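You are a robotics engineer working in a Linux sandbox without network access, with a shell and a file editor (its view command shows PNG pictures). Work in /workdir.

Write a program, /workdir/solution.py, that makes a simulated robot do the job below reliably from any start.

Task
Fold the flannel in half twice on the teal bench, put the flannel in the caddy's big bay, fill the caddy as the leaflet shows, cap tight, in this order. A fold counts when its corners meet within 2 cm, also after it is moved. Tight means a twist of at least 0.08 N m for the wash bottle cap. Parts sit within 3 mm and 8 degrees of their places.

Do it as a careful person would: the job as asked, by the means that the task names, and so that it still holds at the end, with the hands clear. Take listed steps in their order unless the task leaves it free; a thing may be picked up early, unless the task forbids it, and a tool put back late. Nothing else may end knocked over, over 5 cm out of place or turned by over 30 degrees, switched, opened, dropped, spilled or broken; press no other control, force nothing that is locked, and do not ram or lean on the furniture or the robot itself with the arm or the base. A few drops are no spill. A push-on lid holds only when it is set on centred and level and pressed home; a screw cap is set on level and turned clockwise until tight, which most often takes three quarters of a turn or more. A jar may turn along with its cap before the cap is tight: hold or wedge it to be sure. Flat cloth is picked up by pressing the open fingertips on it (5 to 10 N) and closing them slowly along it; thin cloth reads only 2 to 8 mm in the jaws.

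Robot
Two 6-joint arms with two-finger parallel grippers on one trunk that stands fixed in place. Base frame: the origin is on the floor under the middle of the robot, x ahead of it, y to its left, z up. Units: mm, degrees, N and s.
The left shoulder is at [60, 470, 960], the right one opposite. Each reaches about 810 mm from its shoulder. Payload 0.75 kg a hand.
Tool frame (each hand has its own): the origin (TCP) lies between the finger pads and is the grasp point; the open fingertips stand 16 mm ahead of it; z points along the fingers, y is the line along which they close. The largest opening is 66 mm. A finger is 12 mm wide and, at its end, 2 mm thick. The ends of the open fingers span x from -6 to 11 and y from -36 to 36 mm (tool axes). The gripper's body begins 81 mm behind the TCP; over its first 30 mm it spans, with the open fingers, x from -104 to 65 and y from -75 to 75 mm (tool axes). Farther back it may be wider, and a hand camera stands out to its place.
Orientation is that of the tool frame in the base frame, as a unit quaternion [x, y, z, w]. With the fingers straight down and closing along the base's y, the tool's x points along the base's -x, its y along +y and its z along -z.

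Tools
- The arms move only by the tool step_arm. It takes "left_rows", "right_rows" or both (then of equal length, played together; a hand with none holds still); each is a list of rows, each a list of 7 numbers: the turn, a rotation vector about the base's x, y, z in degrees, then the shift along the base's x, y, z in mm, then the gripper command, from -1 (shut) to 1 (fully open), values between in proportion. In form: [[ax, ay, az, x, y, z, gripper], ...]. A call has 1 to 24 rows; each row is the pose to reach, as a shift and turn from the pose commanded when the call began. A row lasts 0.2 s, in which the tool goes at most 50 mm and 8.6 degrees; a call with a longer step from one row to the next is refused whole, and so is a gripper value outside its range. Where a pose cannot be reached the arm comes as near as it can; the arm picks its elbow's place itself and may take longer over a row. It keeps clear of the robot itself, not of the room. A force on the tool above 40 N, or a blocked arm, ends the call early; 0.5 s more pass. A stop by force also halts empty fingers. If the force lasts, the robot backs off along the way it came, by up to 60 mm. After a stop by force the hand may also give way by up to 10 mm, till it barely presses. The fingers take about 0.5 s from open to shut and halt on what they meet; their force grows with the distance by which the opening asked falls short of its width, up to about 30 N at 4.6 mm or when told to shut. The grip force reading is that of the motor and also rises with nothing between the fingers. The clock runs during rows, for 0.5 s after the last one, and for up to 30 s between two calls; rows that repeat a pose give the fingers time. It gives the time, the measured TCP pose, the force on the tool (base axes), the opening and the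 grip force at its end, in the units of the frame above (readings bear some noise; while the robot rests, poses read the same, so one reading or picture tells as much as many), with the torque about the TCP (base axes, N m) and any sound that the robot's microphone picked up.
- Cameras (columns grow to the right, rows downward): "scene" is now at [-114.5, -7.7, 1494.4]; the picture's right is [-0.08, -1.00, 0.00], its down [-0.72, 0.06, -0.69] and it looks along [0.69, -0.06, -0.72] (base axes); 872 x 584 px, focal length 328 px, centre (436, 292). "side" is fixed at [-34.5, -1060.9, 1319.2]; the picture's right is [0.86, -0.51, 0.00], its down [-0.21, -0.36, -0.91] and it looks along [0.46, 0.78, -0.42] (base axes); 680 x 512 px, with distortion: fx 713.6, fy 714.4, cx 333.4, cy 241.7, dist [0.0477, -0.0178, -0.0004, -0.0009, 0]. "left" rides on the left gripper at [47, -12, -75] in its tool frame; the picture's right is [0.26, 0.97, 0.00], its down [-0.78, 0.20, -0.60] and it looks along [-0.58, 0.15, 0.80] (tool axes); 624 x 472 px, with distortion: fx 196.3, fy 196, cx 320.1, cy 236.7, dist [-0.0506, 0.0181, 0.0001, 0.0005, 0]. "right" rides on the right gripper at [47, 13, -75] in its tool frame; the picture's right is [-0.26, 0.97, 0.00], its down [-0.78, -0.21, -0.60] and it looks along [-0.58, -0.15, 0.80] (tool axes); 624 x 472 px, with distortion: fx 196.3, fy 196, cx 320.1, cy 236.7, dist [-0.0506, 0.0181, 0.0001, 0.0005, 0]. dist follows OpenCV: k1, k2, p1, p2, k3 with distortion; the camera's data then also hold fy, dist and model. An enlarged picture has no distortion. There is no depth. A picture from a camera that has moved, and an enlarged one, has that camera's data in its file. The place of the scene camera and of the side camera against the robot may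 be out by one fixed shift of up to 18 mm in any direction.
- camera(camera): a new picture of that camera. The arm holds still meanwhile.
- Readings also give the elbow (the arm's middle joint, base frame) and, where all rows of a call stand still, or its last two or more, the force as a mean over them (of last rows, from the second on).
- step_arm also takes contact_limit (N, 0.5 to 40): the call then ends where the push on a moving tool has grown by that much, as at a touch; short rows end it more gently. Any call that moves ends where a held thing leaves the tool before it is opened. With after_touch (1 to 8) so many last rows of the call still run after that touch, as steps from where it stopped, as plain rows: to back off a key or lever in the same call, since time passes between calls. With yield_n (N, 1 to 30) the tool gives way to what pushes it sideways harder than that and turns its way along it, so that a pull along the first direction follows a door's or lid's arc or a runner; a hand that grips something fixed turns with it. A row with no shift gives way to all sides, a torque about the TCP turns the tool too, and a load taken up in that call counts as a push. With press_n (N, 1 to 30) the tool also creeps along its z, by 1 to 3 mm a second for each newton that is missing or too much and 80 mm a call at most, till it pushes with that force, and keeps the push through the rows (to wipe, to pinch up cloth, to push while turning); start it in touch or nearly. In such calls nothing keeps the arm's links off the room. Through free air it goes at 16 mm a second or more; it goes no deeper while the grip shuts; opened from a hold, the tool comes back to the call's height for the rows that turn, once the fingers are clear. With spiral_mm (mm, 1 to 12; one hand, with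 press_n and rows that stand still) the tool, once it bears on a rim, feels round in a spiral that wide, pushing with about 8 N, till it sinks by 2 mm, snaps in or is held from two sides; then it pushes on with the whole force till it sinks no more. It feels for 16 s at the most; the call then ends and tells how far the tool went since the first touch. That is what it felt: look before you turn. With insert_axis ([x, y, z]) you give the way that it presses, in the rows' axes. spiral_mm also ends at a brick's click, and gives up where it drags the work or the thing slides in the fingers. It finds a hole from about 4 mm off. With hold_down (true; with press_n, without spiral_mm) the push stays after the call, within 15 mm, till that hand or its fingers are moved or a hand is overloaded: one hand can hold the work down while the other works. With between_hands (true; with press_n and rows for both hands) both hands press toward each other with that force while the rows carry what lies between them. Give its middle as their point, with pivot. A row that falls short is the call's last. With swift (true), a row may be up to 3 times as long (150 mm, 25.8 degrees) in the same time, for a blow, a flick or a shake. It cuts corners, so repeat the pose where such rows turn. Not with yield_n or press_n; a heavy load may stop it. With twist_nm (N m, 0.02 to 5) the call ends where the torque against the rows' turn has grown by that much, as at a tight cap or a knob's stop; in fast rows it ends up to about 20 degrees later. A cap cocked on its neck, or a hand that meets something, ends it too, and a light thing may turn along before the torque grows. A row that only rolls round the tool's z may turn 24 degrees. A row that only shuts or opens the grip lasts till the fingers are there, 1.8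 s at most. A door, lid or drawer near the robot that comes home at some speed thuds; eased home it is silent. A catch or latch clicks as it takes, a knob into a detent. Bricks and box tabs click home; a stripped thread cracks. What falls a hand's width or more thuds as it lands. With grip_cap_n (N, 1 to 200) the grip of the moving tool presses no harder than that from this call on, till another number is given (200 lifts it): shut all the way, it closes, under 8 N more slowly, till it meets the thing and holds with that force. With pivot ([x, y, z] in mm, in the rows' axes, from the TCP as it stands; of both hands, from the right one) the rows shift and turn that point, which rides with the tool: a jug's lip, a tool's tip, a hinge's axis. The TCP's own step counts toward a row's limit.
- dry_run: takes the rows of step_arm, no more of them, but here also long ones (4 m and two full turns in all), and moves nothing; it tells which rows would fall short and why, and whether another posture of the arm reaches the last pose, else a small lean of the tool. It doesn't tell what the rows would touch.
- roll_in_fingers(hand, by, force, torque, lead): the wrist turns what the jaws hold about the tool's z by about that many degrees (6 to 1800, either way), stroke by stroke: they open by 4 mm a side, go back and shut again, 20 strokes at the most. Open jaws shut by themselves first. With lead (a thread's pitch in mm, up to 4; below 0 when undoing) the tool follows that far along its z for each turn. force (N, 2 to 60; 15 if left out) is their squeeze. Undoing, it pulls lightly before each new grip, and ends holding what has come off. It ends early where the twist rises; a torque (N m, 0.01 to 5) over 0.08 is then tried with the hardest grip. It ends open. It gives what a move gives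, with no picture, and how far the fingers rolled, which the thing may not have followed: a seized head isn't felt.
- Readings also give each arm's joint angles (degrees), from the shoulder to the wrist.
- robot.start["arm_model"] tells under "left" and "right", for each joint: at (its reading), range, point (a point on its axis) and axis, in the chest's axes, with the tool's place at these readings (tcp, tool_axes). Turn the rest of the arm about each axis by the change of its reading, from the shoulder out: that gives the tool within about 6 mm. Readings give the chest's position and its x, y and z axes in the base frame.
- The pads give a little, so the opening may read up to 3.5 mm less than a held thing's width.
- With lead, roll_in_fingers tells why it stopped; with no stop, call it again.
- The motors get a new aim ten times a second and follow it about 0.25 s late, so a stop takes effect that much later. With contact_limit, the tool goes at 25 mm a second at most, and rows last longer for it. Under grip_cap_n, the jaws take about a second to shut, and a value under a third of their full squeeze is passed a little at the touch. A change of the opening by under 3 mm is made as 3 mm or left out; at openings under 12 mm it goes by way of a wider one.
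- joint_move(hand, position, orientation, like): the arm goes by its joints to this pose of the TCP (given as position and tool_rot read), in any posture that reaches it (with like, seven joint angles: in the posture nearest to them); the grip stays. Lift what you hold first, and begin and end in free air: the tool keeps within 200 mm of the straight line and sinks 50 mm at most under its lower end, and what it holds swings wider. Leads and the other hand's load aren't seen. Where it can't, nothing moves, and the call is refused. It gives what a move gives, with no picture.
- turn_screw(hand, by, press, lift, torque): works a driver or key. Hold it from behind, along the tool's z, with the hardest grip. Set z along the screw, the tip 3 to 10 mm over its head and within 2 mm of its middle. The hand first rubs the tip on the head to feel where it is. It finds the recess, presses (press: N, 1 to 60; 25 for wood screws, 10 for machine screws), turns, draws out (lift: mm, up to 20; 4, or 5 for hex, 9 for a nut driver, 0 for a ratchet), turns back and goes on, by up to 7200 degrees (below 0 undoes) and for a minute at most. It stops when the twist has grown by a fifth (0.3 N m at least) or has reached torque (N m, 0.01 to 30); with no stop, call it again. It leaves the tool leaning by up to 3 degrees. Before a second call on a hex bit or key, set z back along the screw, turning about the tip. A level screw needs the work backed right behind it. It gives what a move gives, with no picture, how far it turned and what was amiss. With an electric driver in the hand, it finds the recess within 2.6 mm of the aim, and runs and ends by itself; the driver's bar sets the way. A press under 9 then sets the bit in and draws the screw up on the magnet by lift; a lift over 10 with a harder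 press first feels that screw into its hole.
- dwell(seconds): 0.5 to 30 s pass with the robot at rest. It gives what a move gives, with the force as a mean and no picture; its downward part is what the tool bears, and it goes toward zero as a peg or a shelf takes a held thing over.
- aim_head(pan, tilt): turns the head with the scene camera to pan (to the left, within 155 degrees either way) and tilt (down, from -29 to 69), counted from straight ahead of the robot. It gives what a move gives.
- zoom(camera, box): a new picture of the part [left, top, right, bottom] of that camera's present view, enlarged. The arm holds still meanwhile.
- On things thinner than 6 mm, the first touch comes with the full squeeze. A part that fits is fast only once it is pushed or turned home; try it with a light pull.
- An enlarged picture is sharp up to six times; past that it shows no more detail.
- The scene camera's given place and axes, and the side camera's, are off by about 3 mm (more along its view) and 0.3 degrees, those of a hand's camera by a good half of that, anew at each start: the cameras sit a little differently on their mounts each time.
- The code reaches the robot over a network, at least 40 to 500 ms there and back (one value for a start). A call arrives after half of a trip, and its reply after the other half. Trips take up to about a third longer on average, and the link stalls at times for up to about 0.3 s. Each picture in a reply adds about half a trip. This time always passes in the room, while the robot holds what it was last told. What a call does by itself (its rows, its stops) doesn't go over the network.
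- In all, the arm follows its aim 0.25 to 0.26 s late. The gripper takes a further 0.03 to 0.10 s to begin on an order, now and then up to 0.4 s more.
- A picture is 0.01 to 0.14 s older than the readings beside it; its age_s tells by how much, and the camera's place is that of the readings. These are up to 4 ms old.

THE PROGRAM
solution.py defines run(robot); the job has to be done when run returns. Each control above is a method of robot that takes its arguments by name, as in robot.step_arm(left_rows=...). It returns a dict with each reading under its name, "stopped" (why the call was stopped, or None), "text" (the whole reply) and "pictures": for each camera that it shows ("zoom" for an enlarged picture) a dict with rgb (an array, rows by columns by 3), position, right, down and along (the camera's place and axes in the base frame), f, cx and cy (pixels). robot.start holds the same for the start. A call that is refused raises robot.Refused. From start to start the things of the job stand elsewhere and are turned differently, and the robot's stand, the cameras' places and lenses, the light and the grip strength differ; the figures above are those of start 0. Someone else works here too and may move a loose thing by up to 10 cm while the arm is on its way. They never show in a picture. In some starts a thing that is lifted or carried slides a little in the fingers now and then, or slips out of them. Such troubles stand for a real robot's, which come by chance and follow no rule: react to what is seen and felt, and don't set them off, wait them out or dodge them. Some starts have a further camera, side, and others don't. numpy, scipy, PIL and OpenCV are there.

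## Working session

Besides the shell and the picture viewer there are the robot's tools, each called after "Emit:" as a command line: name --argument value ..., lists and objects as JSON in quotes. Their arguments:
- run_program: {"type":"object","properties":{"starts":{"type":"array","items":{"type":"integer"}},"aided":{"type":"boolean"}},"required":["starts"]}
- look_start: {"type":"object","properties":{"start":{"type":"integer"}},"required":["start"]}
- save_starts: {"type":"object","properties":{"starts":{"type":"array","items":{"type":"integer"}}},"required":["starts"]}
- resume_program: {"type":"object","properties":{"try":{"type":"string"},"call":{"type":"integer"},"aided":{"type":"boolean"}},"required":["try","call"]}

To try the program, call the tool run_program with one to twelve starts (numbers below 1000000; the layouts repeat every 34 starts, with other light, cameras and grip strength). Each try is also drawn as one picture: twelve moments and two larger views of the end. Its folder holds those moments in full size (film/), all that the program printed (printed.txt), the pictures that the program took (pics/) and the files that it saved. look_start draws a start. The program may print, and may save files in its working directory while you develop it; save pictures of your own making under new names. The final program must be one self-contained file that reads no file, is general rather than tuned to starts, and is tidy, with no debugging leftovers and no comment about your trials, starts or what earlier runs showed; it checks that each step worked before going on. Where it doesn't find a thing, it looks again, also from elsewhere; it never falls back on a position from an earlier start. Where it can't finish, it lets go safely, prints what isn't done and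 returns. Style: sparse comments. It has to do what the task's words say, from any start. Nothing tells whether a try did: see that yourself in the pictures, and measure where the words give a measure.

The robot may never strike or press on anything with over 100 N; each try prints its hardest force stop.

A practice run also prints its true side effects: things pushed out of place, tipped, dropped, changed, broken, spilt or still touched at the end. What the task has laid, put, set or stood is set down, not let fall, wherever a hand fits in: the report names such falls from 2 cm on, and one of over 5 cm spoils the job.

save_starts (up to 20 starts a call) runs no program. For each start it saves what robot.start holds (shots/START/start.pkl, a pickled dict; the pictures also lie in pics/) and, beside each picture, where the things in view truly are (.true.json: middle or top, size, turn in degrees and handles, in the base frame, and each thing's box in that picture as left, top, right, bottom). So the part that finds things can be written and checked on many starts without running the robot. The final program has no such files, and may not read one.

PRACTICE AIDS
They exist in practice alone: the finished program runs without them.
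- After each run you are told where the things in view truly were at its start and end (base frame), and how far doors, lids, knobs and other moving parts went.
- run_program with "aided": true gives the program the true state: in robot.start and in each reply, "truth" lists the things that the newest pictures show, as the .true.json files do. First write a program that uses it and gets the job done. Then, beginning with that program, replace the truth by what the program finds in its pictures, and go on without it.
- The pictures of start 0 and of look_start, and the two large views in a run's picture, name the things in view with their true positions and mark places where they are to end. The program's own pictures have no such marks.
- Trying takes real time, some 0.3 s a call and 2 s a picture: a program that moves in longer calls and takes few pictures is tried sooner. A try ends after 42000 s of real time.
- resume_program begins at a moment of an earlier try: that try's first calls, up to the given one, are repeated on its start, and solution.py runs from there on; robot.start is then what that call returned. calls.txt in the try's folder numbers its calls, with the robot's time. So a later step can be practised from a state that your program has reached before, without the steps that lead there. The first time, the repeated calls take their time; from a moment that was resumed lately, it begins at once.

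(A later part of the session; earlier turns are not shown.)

View /workdir/tmp/a.png

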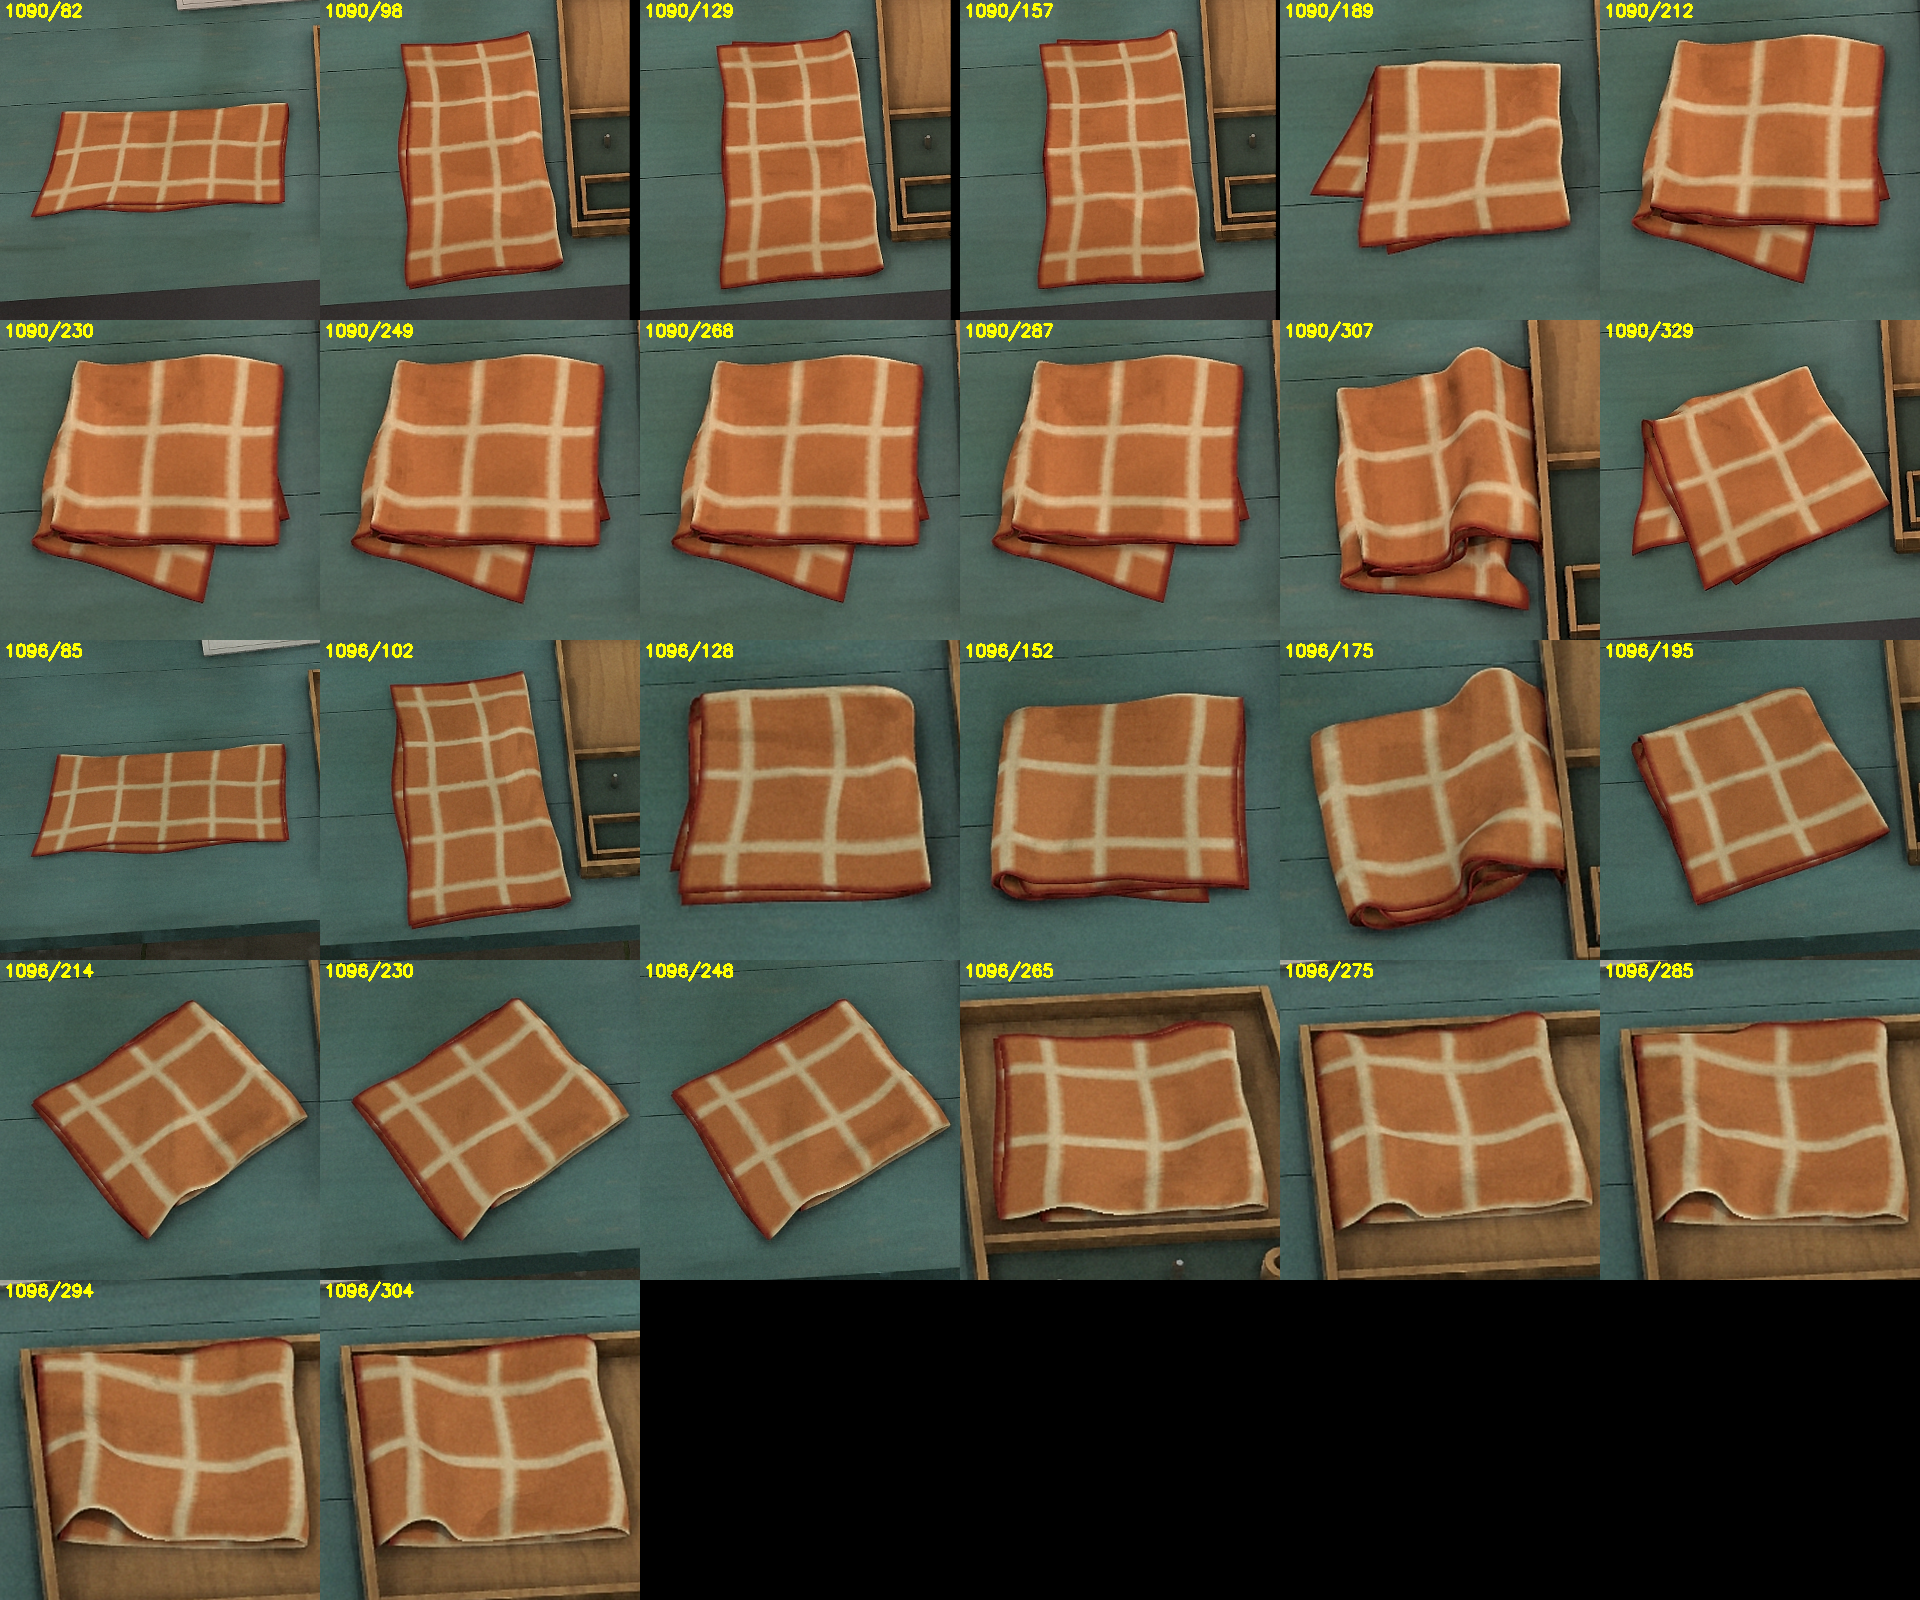

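```bash
cd /workdir && ls src && wc -l src/*.py solution.py && cat src/q_fold.py
```

```text
a_geom.py
b_arm.py
c_fit.py
d_shapes.py
e_room.py
f_flannel.py
m_bench.py
p_parts.py
q_fold.py
y_job.py
z_main.py
   242 src/a_geom.py
   333 src/b_arm.py
   224 src/c_fit.py
   211 src/d_shapes.py
    82 src/e_room.py
    79 src/f_flannel.py
   111 src/m_bench.py
   440 src/p_parts.py
   454 src/q_fold.py
    31 src/y_job.py
     3 src/z_main.py
  2176 solution.py
  4386 total
# ---------------------------------------------------------------- folding

# For so many layers: the jaws' opening when they are set on the cloth, their push, down to what opening they push,
# and how far from the left and the right edge they stand.
PINCHES = {1: (38, 6, 0, 20, 14), 2: (50, 18, 21, 24, 27)}
SQUARED = 117  # from the second crease to a wall, when the ends of all layers bear against it


def tip_pose(arm, p, yaw=0.0, width=0.0, lean=10.0, dip=0.0):
    """The hand turned to the other one, jaws along yaw, its nearer fingertip at p (z from the bench).
    It leans further, and then tips forward, as far as its reach demands."""
    side = np.sign(arm.shoulder[1])
    for total in np.arange(lean, 85):
        over = min(total, max(lean, 35))
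        R = rot(np.cross(toward(yaw), UP) * (dip + total - over) * DEG) @ hand_pose(p, yaw - 90 * side, over)[:3, :3]
        T = pose(p + UP * (BENCH + 6 * np.sin(over * DEG)), R) @ pose((-4, side * width / 2, -TIP))
        if arm.stretch(T) < -8:
            break
    return T


def level_pose(arm, p, facing, lean=0.0, lean_to=None, dip=0.0, width=0.0):
    """The middle between the fingertips at p (z from the bench), or with a width the right one, which dips under the other.
    The hand leans further if its reach demands."""
    for lean in np.arange(lean, 60, 0.5):
        R = rot(toward(facing) * dip * DEG) @ hand_pose(p, facing, lean, lean_to)[:3, :3]
        T = pose(p + UP * (BENCH + 6 * np.sin(lean * DEG)), R) @ pose((-4, width / 2, -TIP))
        if arm.stretch(T) < -10:
            break
    return T


def above(p, height):
    return np.asarray(p) * (1, 1, 0) + height * UP


class Folding(Parts):
    """Folds the flannel with both hands beside the caddy, and brings it into the bay."""

    def flannel(self):
        """With the hands out of the way: the outline of the flannel on the bench."""
        self.park_both()
        low, high = self.caddy[:3, 3] + vec(-240, 60, 0), self.caddy[:3, 3] + vec(260, 700, 0)
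        view = self.scene(box_corners(low, high))
        view.hide(apply(self.caddy, box_corners((-165, -103, 0), (165, 103, RIM))), 2)
        view.hide(apply(self.leaflet, PAGE * (1, 1, 0.94) + 18 * UP), 0)
        points = flannel_points(view, low, high, 2)
        if len(points) < 8000:
            raise Trouble("the flannel was not found")
        outline = Outline(points if len(points) > 70000 else flannel_points(view, low, high, 5))
        note('outline', outline.corners[:, :2].round().tolist(), 2 * outline.half[:2], outline.yaw); cloth_note(self, view, 'flannel', seen=outline.corners)  #dev
        return outline

    # Hands on the cloth

    def poses(self, points, yaw=0.0, leans=(26, 38), **shape):
        """Poses for the hands at these points. Close together they lean apart."""
        poses = {arm: tip_pose(arm, p, yaw, **shape) for arm, p in points.items()}
        if len(points) == 2 and norm(points[self.left] - points[self.right]) < 200:
            left, right = leans
            poses[self.right] = tip_pose(self.right, points[self.right], yaw, lean=right, **shape)
            lean = np.degrees(np.arcsin(poses[self.right][:3, 2] @ toward(yaw + 90)))
            poses[self.left] = tip_pose(self.left, points[self.left], yaw, lean=left + max(right - lean, -6), **shape)
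        return poses

    def move(self, stops, speed, yaw=0.0, trim=False, arms=None, **shape):
        poses = [self.poses(points, yaw, **shape) for points in stops]
        go({arm: [P[arm] for P in poses] for arm in arms or stops[0]}, speed=speed, width=shape.get("width"), trim=trim)

    def hover(self, points, yaw=0.0, **shape):
        for arm, T in self.poses(points, yaw, **shape).items():
            self.travel(T, arm=arm, width=shape.get("width", 0))

    def press(self, arms, drop, force, tries=5):
        """Lowers the hands by drop and presses down with about this force, until they are raised again."""
        free = {arm: np.clip(arm.value("wrist_force")[2], 1.5, 6) for arm in arms}
        more = dict.fromkeys(arms, force)
        for lower in [drop] + [0] * (tries - 1):
            for arm in more:
                arm.push += more[arm]
            if lower:
                go({arm: [shifted(arm.aim, -UP * lower)] for arm in more}, speed=30)
            else:
                play({arm: ([arm.holding(arm.goal)], arm.grip) for arm in more})
            short = {arm: force + free[arm] - arm.value("wrist_force")[2] for arm in more}
            note('  press', [(a.side, '%.1f push %.1f f %.1f' % (tip_height(a), a.push, force - short[a]), a.value('wrist_force')[:2]) for a in more])  #dev
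            more = {arm: max(min(short[arm], force), (580 / norm((arm.aim[:3, 3] - arm.shoulder)[:2])) ** 2)
                    for arm in more if short[arm] > force / 5}
            if not more:
                break

    def tow(self, arm, spot, shift):
        """Pulls the flannel along by a spot near its leading edge, under the shut fingertips."""
        T = hand_pose(above(spot, BENCH + 2), heading(shift), 20) @ pose((-4, 0, -TIP))
        self.travel(shifted(T, 40 * UP), arm=arm, width=0)
        arm.go(shifted(T, 10 * UP), speed=80)
        self.press([arm], 10, 8)
        arm.go(shifted(arm.aim, shift), speed=40)
        note('  towed', shift, arm.value('wrist_force'), tip_height(arm))  #dev
        arm.go(shifted(arm.aim, 50 * UP), speed=80)

    def slide(self, outline, end, spots, **shape):
        """Drags the flannel to this pose under the shut fingertips, set on these spots of it, without swinging it out."""
        def least(T):
            return apply(T, SQUARE * outline.half).min(0) * vec(1, 1, 0)

        def at(T, height):
            return {arm: above(apply(T, spot), height) for arm, spot in spots.items()}

        change = gap(end, outline.T)
        bound = np.minimum(least(outline.T), least(end))
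        path = [nudged(outline.T, change * s) for s in np.linspace(0, 1, int(norm(change * vec(1, 1, 0, 0, 0, 190)) / 25) + 2)]
        path = [shifted(T, np.maximum(bound - least(T), 0)) for T in path]
        self.hover(at(path[0], 40), **shape)
        self.move([at(path[0], 12)], 80, **shape)
        self.press(spots, 11, 5)
        self.move([at(T, 1) for T in path[1:]], 70, **shape)
        note('  slid', [(a.side, a.value('wrist_force')) for a in spots])  #dev
        self.move([at(path[-1], 50)], 80, **shape)

    def gather(self, arms, force, width=0):
        """Shuts the pressing fingers slowly. From this width on they only brush the cloth."""
        for _ in range(4):
            try:
                set_widths(arms, width, int((arms[0].width - width) / 8) + 1)
                break
            except Stopped:
                if max(arm.width for arm in arms) < width + 5:
                    break
                for arm in arms:
                    arm.grip = arm.grip_for(arm.width)
                self.press(arms, 0, force)
        if width:
            cloth_note(self, self.scene(widened(self.left.aim[None, :3, 3], 160)), 'gathered')  #dev
            for arm in arms:
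                arm.push = 0.0
            with suppress(Stopped):
                go({arm: [shifted(arm.T, UP)] for arm in arms}, speed=30)
            note('  raised', [round(tip_height(a), 1) for a in arms], [round(a.value('wrist_force')[2]) for a in arms])  #dev
        for _ in range(2):
            with suppress(Stopped):
                return set_widths(arms, 0, int(arms[0].width / 8) + 1)

    def smooth_out(self):
        """Lets go of a ridge, and spreads it flat under the opening fingertips."""
        with suppress(Stopped):
            set_widths(self.hands, 26, 3)
        self.press(self.hands, 0, 8)
        for _ in range(3):
            with suppress(Stopped):
                set_widths(self.hands, OPEN, 6)
                break
        go({arm: [shifted(arm.T, 35 * UP)] for arm in self.hands}, speed=50)

    # The folds

    def pinch_middle(self, outline, layers):
        """Pinches up a ridge across the flannel's middle, with all its layers. Returns the two points that are held,
        or None if the flannel has to be looked at anew."""
        yaw, ahead, missing = outline.yaw, toward(outline.yaw), self.hands
        local = apply(inv(outline.T), outline.points)
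        across = local[np.abs(local[:, 0]) < 22, 1]
        width, force, ridge, left, right = PINCHES[layers]
        spots = [(0, y, 1.5 * layers) for y in (across.max() - left, across.min() + right)]
        points = dict(zip(self.hands, apply(outline.T, spots)))

        def at(height):
            return {arm: above(p - ahead * width / 2, height) for arm, p in points.items()}

        def holds(arm):
            note('  ridge', arm.side, arm.width)  #dev
            return 2.5 < arm.width < 8.7 if layers > 1 and arm is self.left else 1.1 < arm.width < 12

        self.hover(at(35), yaw, width=width)
        for attempt in range(4):
            self.move([at(20)], 50, yaw, True, missing, width=width)
            for arm in missing:
                view = arm.look(widened(points[arm][None], 40))
                seen = line_near(view, points[arm], ahead, 18)
                note('  line', arm.side, seen if seen is None else (seen - points[arm]) @ ahead); keep_view(view, what='line', seen=seen)  #dev
                if seen is None and not (attempt or outline.steady):
                    return None
                points[arm] = points[arm] if seen is None else seen
            self.move([at(10)], 40, yaw, True, missing, width=width)
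            self.press(missing, 9, force + attempt)
            note('  tips', [(a.side, apply(a.T, (4, 0, TIP)) - points[a]) for a in missing])  #dev
            self.gather(missing, force, ridge)
            cloth_note(self, self.scene(widened(outline.corners, 40)), 'pinched')  #dev
            missing = [arm for arm in missing if not holds(arm)]
            if not missing:
                return points
            if layers > 1:
                return self.smooth_out()
            set_widths(missing, width, 2)
        raise Trouble("the flannel could not be pinched up")

    def fold(self, outline, layers):
        """Lifts the flannel by its middle line till both halves hang, and lays it down away from the robot."""
        points = self.pinch_middle(outline, layers)
        if not points:
            return
        apart = norm(points[self.left] - points[self.right])
        x, y = self.place[0], self.place[1] + 32
        x = min(x + 80, self.right.shoulder[0] + np.sqrt(700 ** 2 - (y - self.right.shoulder[1]) ** 2))

        def at(back, height):
            return {self.left: vec(x - back, y + apart, height), self.right: vec(x - back, y, height)}

        self.move([{arm: above(p, height) for arm, p in points.items()} for height in (60, 160)], 80, outline.yaw)
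        cloth_note(self, self.scene(widened(outline.corners, 40)), 'lifted')  #dev
        self.move([at(168, 155)], 80)
        checkpoint(self, 'hung%d' % layers)  #dev
        self.move([at(153, 138), at(103, 108), at(55, 64), at(14, 18), at(0, 3 + 3 * layers)], 80)
        set_widths(self.hands, 28, 2)
        self.move([at(-6, 35), at(0, 70)], 60, width=28)
        checkpoint(self, 'fold%d' % layers)  #dev

    @property
    def place(self):
        """Where the middle of the flannel's right edge is to lie for a fold: beside the caddy, as near as the bench allows."""
        return vec(max(self.caddy[0, 3] - 55, 380), self.caddy[1, 3] + 125, 0)

    def right_reach(self, p):
        return norm((p - self.right.shoulder)[:2])

    def next_move(self, outline, layers):
        """Folds the flannel if it lies right for that, or else draws it there. Halved, it has to lie lengthwise."""
        half, crosswise = HALF / layers, layers > 1 and outline.half[0] < outline.half[1]
        end = flat_pose(self.place[0], self.place[1] + half, -92 * crosswise)
        back = np.clip(305 - min(end[0, 3], outline.T[0, 3] + 99 * crosswise), -110, 0)
        spots = [(back, 120, 0), (back, -125, 0)] if layers == 1 else [(115, 20, 0), (back, -10, 0)]
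        spots = dict(zip(self.hands, apply(flat_pose(0, 0, 90 * crosswise, 0), spots)))
        room = outline.corners[1:3, 1].min() - self.place[1] + 5
        pinch = apply(outline.T, (0, -half, 0))
        if self.right_reach(apply(outline.T, spots[self.right])) > 705 and room > 15:
            self.tow(self.left, apply(outline.T, (np.clip(6 * outline.yaw, -50, 90), 22 - outline.half[1], 0)), toward(-90) * room)
        elif crosswise or abs(outline.yaw) > 10 or pinch[0] < 345 or self.right_reach(pinch) > max(self.right_reach(self.place) + 12, 640):
            self.slide(outline, end, spots)
        else:
            checkpoint(self, 'placed%d' % layers)  #dev
            self.fold(outline, layers)

    def fold_twice(self):
        """Looks at the flannel before each move, and goes by the size that it has."""
        corners = 0
        for _ in range(14):
            outline = self.flannel()
            outline.steady, corners = norm(outline.corners - corners) < 12, outline.corners.copy()
            try:
                if outline.measures(HALF, HALF, 36):
                    return self.square_up()
                if outline.measures(2 * HALF, 2 * HALF + 8, 30):
                    outline.complete()
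                    self.next_move(outline, 1)
                elif outline.measures(HALF, 2 * HALF, 32):
                    self.next_move(outline, 2)
                else:
                    raise Trouble("the flannel does not lie flat and square")
            except Stopped:
                self.let_be()
        raise Trouble("the flannel could not be folded")

    # The folded packet

    @property
    def bay(self):
        return self.caddy @ pose(above(BAY, 0))

    def packet(self):
        """With the hands out of the way: the outline of the folded flannel, in the bay or beside it.
        Its high points are where it would lie if it had ridden up a wall."""
        self.park_both()
        low, high = self.bay[:3, 3] + vec(-300, -115, 0), self.bay[:3, 3] + vec(135, 450, 0)
        view = self.scene(box_corners(low, high))
        points = flannel_points(view, low, high, 12, 0.65)
        if len(points) < 8000:
            raise Trouble("the flannel was not found")
        outline, pixels = Outline(points), view.project(points + 12 * UP)
        outline.high, red = view.on_plane(pixels, BENCH + BAY[2] + 19), view.pick(redness(view), pixels)
        view.hide(np.r_[points[::40], points[::40] + 30 * UP], 8)
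        self.follow_caddy(view)
        if outline.T[1, 3] > self.bay[1, 3] + 97:
            outline.turn_to_hems(red)
        note('packet', apply(inv(self.bay), outline.corners)[:, :2].round().tolist(), 2 * outline.half[:2], outline.yaw, 45.0); cloth_note(self, view, 'packet', seen=outline.corners)  #dev
        return outline

    def line_up(self, outline, end, within):
        """Slides and turns the packet toward end, by about a quarter turn at the most. False if it lies there."""
        miss = gap(end, outline.T)[[0, 1, 5]] / (1, 1, DEG)
        if (np.abs(miss) < within).all():
            return False
        turn = miss[2] * (1.11 if abs(miss[2]) < 108 else 0.6)
        way, aside = toward(80 - turn / 2 - outline.yaw), toward(90 - outline.yaw)
        left, right = (size * way / np.abs(way).max() for size in (51, -43))
        right = right + aside * max(self.caddy[1, 3] + 150 - apply(outline.T, right)[1], 0)
        self.slide(outline, flat_pose(*end[:2, 3], outline.yaw + turn), {self.left: left, self.right: right}, leans=(36, 33))
        return True

    def set_on(self, arm, T, width, force=6):
        """Sets the fingertips down from above, and presses."""
        self.travel(shifted(T, 50 * UP), arm=arm, width=width)
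        arm.go(shifted(T, 17 * UP), speed=80, trim=True)
        self.press([arm], 17, force, force - 1)

    def knock_up(self, outline, wall):
        """The left hand holds the packet by its second crease. In turns, the right fingertips push its open side in,
        and both take it along till the ends of all layers stand against the wall."""
        left, right = self.hands
        start = outline.folded_corner()
        side = apply(inv(start), outline.points)[:, 0].max()
        narrow, along = min(124, side - 40), apply(inv(wall) @ start, (120, 0, 0))[0]
        near, away = (wall @ flat_pose(along, -length, 4, 0) @ pose((-120, 0, 0)) for length in (SQUARED, SQUARED + 42))
        stops = [(start, narrow), (start, narrow + 10), (near, narrow + 8), (away, narrow + 8)]
        stops += [(away, narrow - 2), (away, narrow + 8), (near, narrow + 6)]

        def hold(T):
            return level_pose(left, above(apply(T, (84, 38, 0)), 3), heading(T[:3, 1]) + 6, 28)

        def finger(T, width, height=0):
            p = np.minimum(apply(inv(wall) @ T, (width + 3, 112, 0)), (np.inf, -28, 0))
            return tip_pose(right, above(apply(wall, p), height), lean=25, dip=10)

        note('  knock', side, *(inv(wall) @ start)[:2, 3])  #dev
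        self.set_on(left, hold(start), 66)
        self.set_on(right, finger(start, side + 10), 0, 2)
        go({left: [hold(T) for T, _ in stops], right: [finger(*stop) for stop in stops]}, speed=30)
        cloth_note(self, self.scene(widened(outline.corners, 90)), 'sided')  #dev
        right.go(finger(near, narrow + 32, 4), finger(near, narrow + 46, 50), speed=50)

    def square_up(self):
        """Brings the packet's corners together on the bench, against the caddy's wall."""
        knocks = 0
        for _ in range(9):
            outline = self.packet()
            wall = self.caddy @ flat_pose(0, 103, 180, 0)
            if knocks and outline.creases_from(wall)[1] < 143 + 5 * knocks:
                note('squared', outline.creases_from(wall)[1]); checkpoint(self, 'squared')  #dev
                return
            with suppress(Stopped):
                if not self.line_up(outline, flat_pose(max(wall[0, 3] - 60, 400), wall[1, 3] + 106, 180), (25, 40, 15)):
                    checkpoint(self, 'turned')  #dev
                    self.knock_up(outline, wall)
                    knocks += 1
            self.let_be()
        raise Trouble("the flannel's corners could not be brought together")

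    # Into the bay

    def scoop(self, outline, aside):
        """One finger goes under the second crease, nearly flat and so far from its middle, and the other one closes on it.
        The packet is hauled if they hold it."""
        arm = self.right if self.right_reach(outline.T[:3, 3]) < 718 else self.left
        crease = outline.folded_corner(0)

        def at(inward, height, width):
            p = above(apply(crease, (68 + aside, inward, 0)), height)
            return level_pose(arm, p, outline.yaw, 6, outline.yaw + 5, 30, width)

        stops = (4, 0, OPEN), (20, 8, 36), (24, 10, 0)
        self.set_on(arm, at(-14, 0, OPEN), OPEN)
        arm.go(at(*stops[0]), speed=30)
        arm.push = 0.0
        for leg in zip(stops, stops[1:]):
            way = np.linspace(*leg, 7)[1:]
            arm.follow([at(*stop) for stop in way], width=way[:, 2])
        note('  bite', arm.width)  #dev
        arm.go(at(50, 50, 0), speed=50)
        note('  crease', arm.width); cloth_note(self, self.scene(widened(outline.corners, 60)), 'scooped')  #dev
        if arm.width > 1.2:
            self.haul(arm, aside / 2)

    def haul(self, arm, aside):
        """Draws the packet over the wall by its raised crease, and lays that down in the bay."""
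        for stops in (((-45, 150, 88, 15), (-15, 125, 90, 5), (8, 95, 90, -5), (8, 50, 75, 0)), ((3, 0, 60, 0), (-4, -46, 25, 0), (-4, -60, 12, 0))):
            points = [above(apply(self.bay, (x + aside, y, 0)), height) for x, y, height, _ in stops]
            arm.go(*(level_pose(arm, p, stop[3], 15, arm.bearing(p)) for p, stop in zip(points, stops)), speed=60)
            cloth_note(self, self.scene(widened(points[-1][None] + vec(0, 50, BENCH - 30), 150)), 'hauled')  #dev
        arm.set_width(28, 2)
        arm.go(shifted(arm.aim, 60 * UP), speed=60)

    def drag(self, poses, spot, width):
        """Drags the packet over the bay's floor through these poses, under the open right fingertips set on this spot of it."""
        arm = self.right
        first, *way = (level_pose(arm, above(apply(T, spot), BAY[2] + 3), heading(T[:3, 1]) - 12) for T in poses)
        self.set_on(arm, first, width)
        arm.go(*way, speed=40)
        cloth_note(self, self.scene(widened(arm.aim[None, :3, 3], 140)), 'dragged')  #dev
        arm.go(shifted(arm.aim, 50 * UP), speed=60)

    def into_corner(self, outline, corner, row):
        """Draws the packet clear of the bay's corner, held this far from its second crease, and squares it there:
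        by turns its open side and its ends. The ends come first if a lower layer shows that falls short of the others."""
        start = outline.folded_corner()
        side, ends, _ = apply(inv(start), outline.points).T
        free, short = max(ends.max() + 14, 160), ends[side > side[ends > 70].max() - 8].max()
        stops = [(196, free, 2)]
        if short < min(124, ends.max() - 10):
            stops += [(168, max(short - 16, 95), 2), (168, free, 0)]
        stops += [(132, free, -2), (146, free, -1), (146, 111, 2), (146, 132, 0), (128, 132, -2), (137, SQUARED, 1)]
        note('  knock', free - 14, *(inv(corner) @ start)[:2, 3], 'short', short)  #dev
        self.drag([start] + [corner @ flat_pose(-x, -y, turn, 0) for x, y, turn in stops], (78, row, 0), 66)

    def stroke_down(self, corner, aside):
        """So far from the far wall, the nearer hand strokes the packet's corners down, and any ruck away from them."""
        arm = self.left if corner[1, 3] > -10 else self.right
        points = [above(apply(corner, (-aside, -y, 0)), BAY[2] + z) for y, z in ((3, 45), (3, 34), (4, 16), (13, 11), (22, 7))]
        first, second, *way = (level_pose(arm, p, arm.bearing(p), 10) for p in points)
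        self.travel(first, arm=arm, width=0)
        arm.go(second, speed=40, trim=True)
        arm.go(*way, speed=40, trim=True)
        self.press([arm], 5, 2, 1)
        note('  stroked', arm.side, 180 - tilt_of(arm.T), apply(inv(corner) @ arm.T, (4, 0, TIP)) - (0, 0, BAY[2]))  #dev
        arm.go(shifted(arm.aim, 50 * UP), speed=60)

    def stow(self):
        """Turns the packet's second crease toward the caddy, brings the packet over the wall and squares it in the bay."""
        scoops, knocks, strokes, squared = 0, 0, 0, False
        for _ in range(22):
            outline = self.packet()
            corner, local = self.bay @ pose((92, 97, 0)), apply(inv(self.bay), outline.points)
            middle, (low, high), over = local.mean(0), np.percentile(local, (1, 99), axis=0), local[local[:, 1] < 85]
            inside = -97 < low[0] < -25 and -99 < low[1] and high[1] < 101 + 2 * knocks
            squared = inside and knocks and (squared or (outline.creases_from(corner) < (147 + 3 * knocks, 129 + 2 * knocks)).all())
            raised = knocks and strokes < 2 and (apply(inv(corner), outline.high) @ vec(1, 2, 0)).max() > -1
            note('  top corner', (apply(inv(corner), outline.high) @ vec(1, 2, 0)).max(), squared)  #dev
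            if squared and not raised:
                note('stowed', outline.creases_from(corner), low, high); checkpoint(self, 'stowed')  #dev
                return
            with suppress(Stopped):
                if raised:
                    strokes += 1
                    self.stroke_down(corner, 17 - 3 * strokes)
                elif inside:
                    checkpoint(self, 'inside')  #dev
                    self.into_corner(outline, corner, 42 + 16 * (knocks % 2))
                    knocks += 1
                elif len(over) > 1500:
                    self.drag([self.bay @ pose(middle), self.bay], over.mean(0) - middle, 30)
                elif scoops > 4:
                    break
                elif not self.line_up(outline, flat_pose(max(self.caddy[0, 3] - 85, 350), self.caddy[1, 3] + 228, 32), (18, 12, 12)):
                    checkpoint(self, 'beside')  #dev
                    scoops += 1
                    self.scoop(outline, 9 * (scoops // 2) * (-1) ** scoops)
            self.let_be()
        raise Trouble("the flannel could not be brought into the bay")

    def let_be(self):
        """Opens the hands that pinch the flannel, close over it, and raises them."""
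        for arm in self.hands:
            if arm.width < 20 and arm.aim[2, 3] < BENCH + 130:
                arm.go(shifted(arm.aim, UP * min(BENCH + 42 - arm.aim[2, 3], 0)), speed=50)
                arm.set_width(46, 2)
            self.rise(arm, 80)
```

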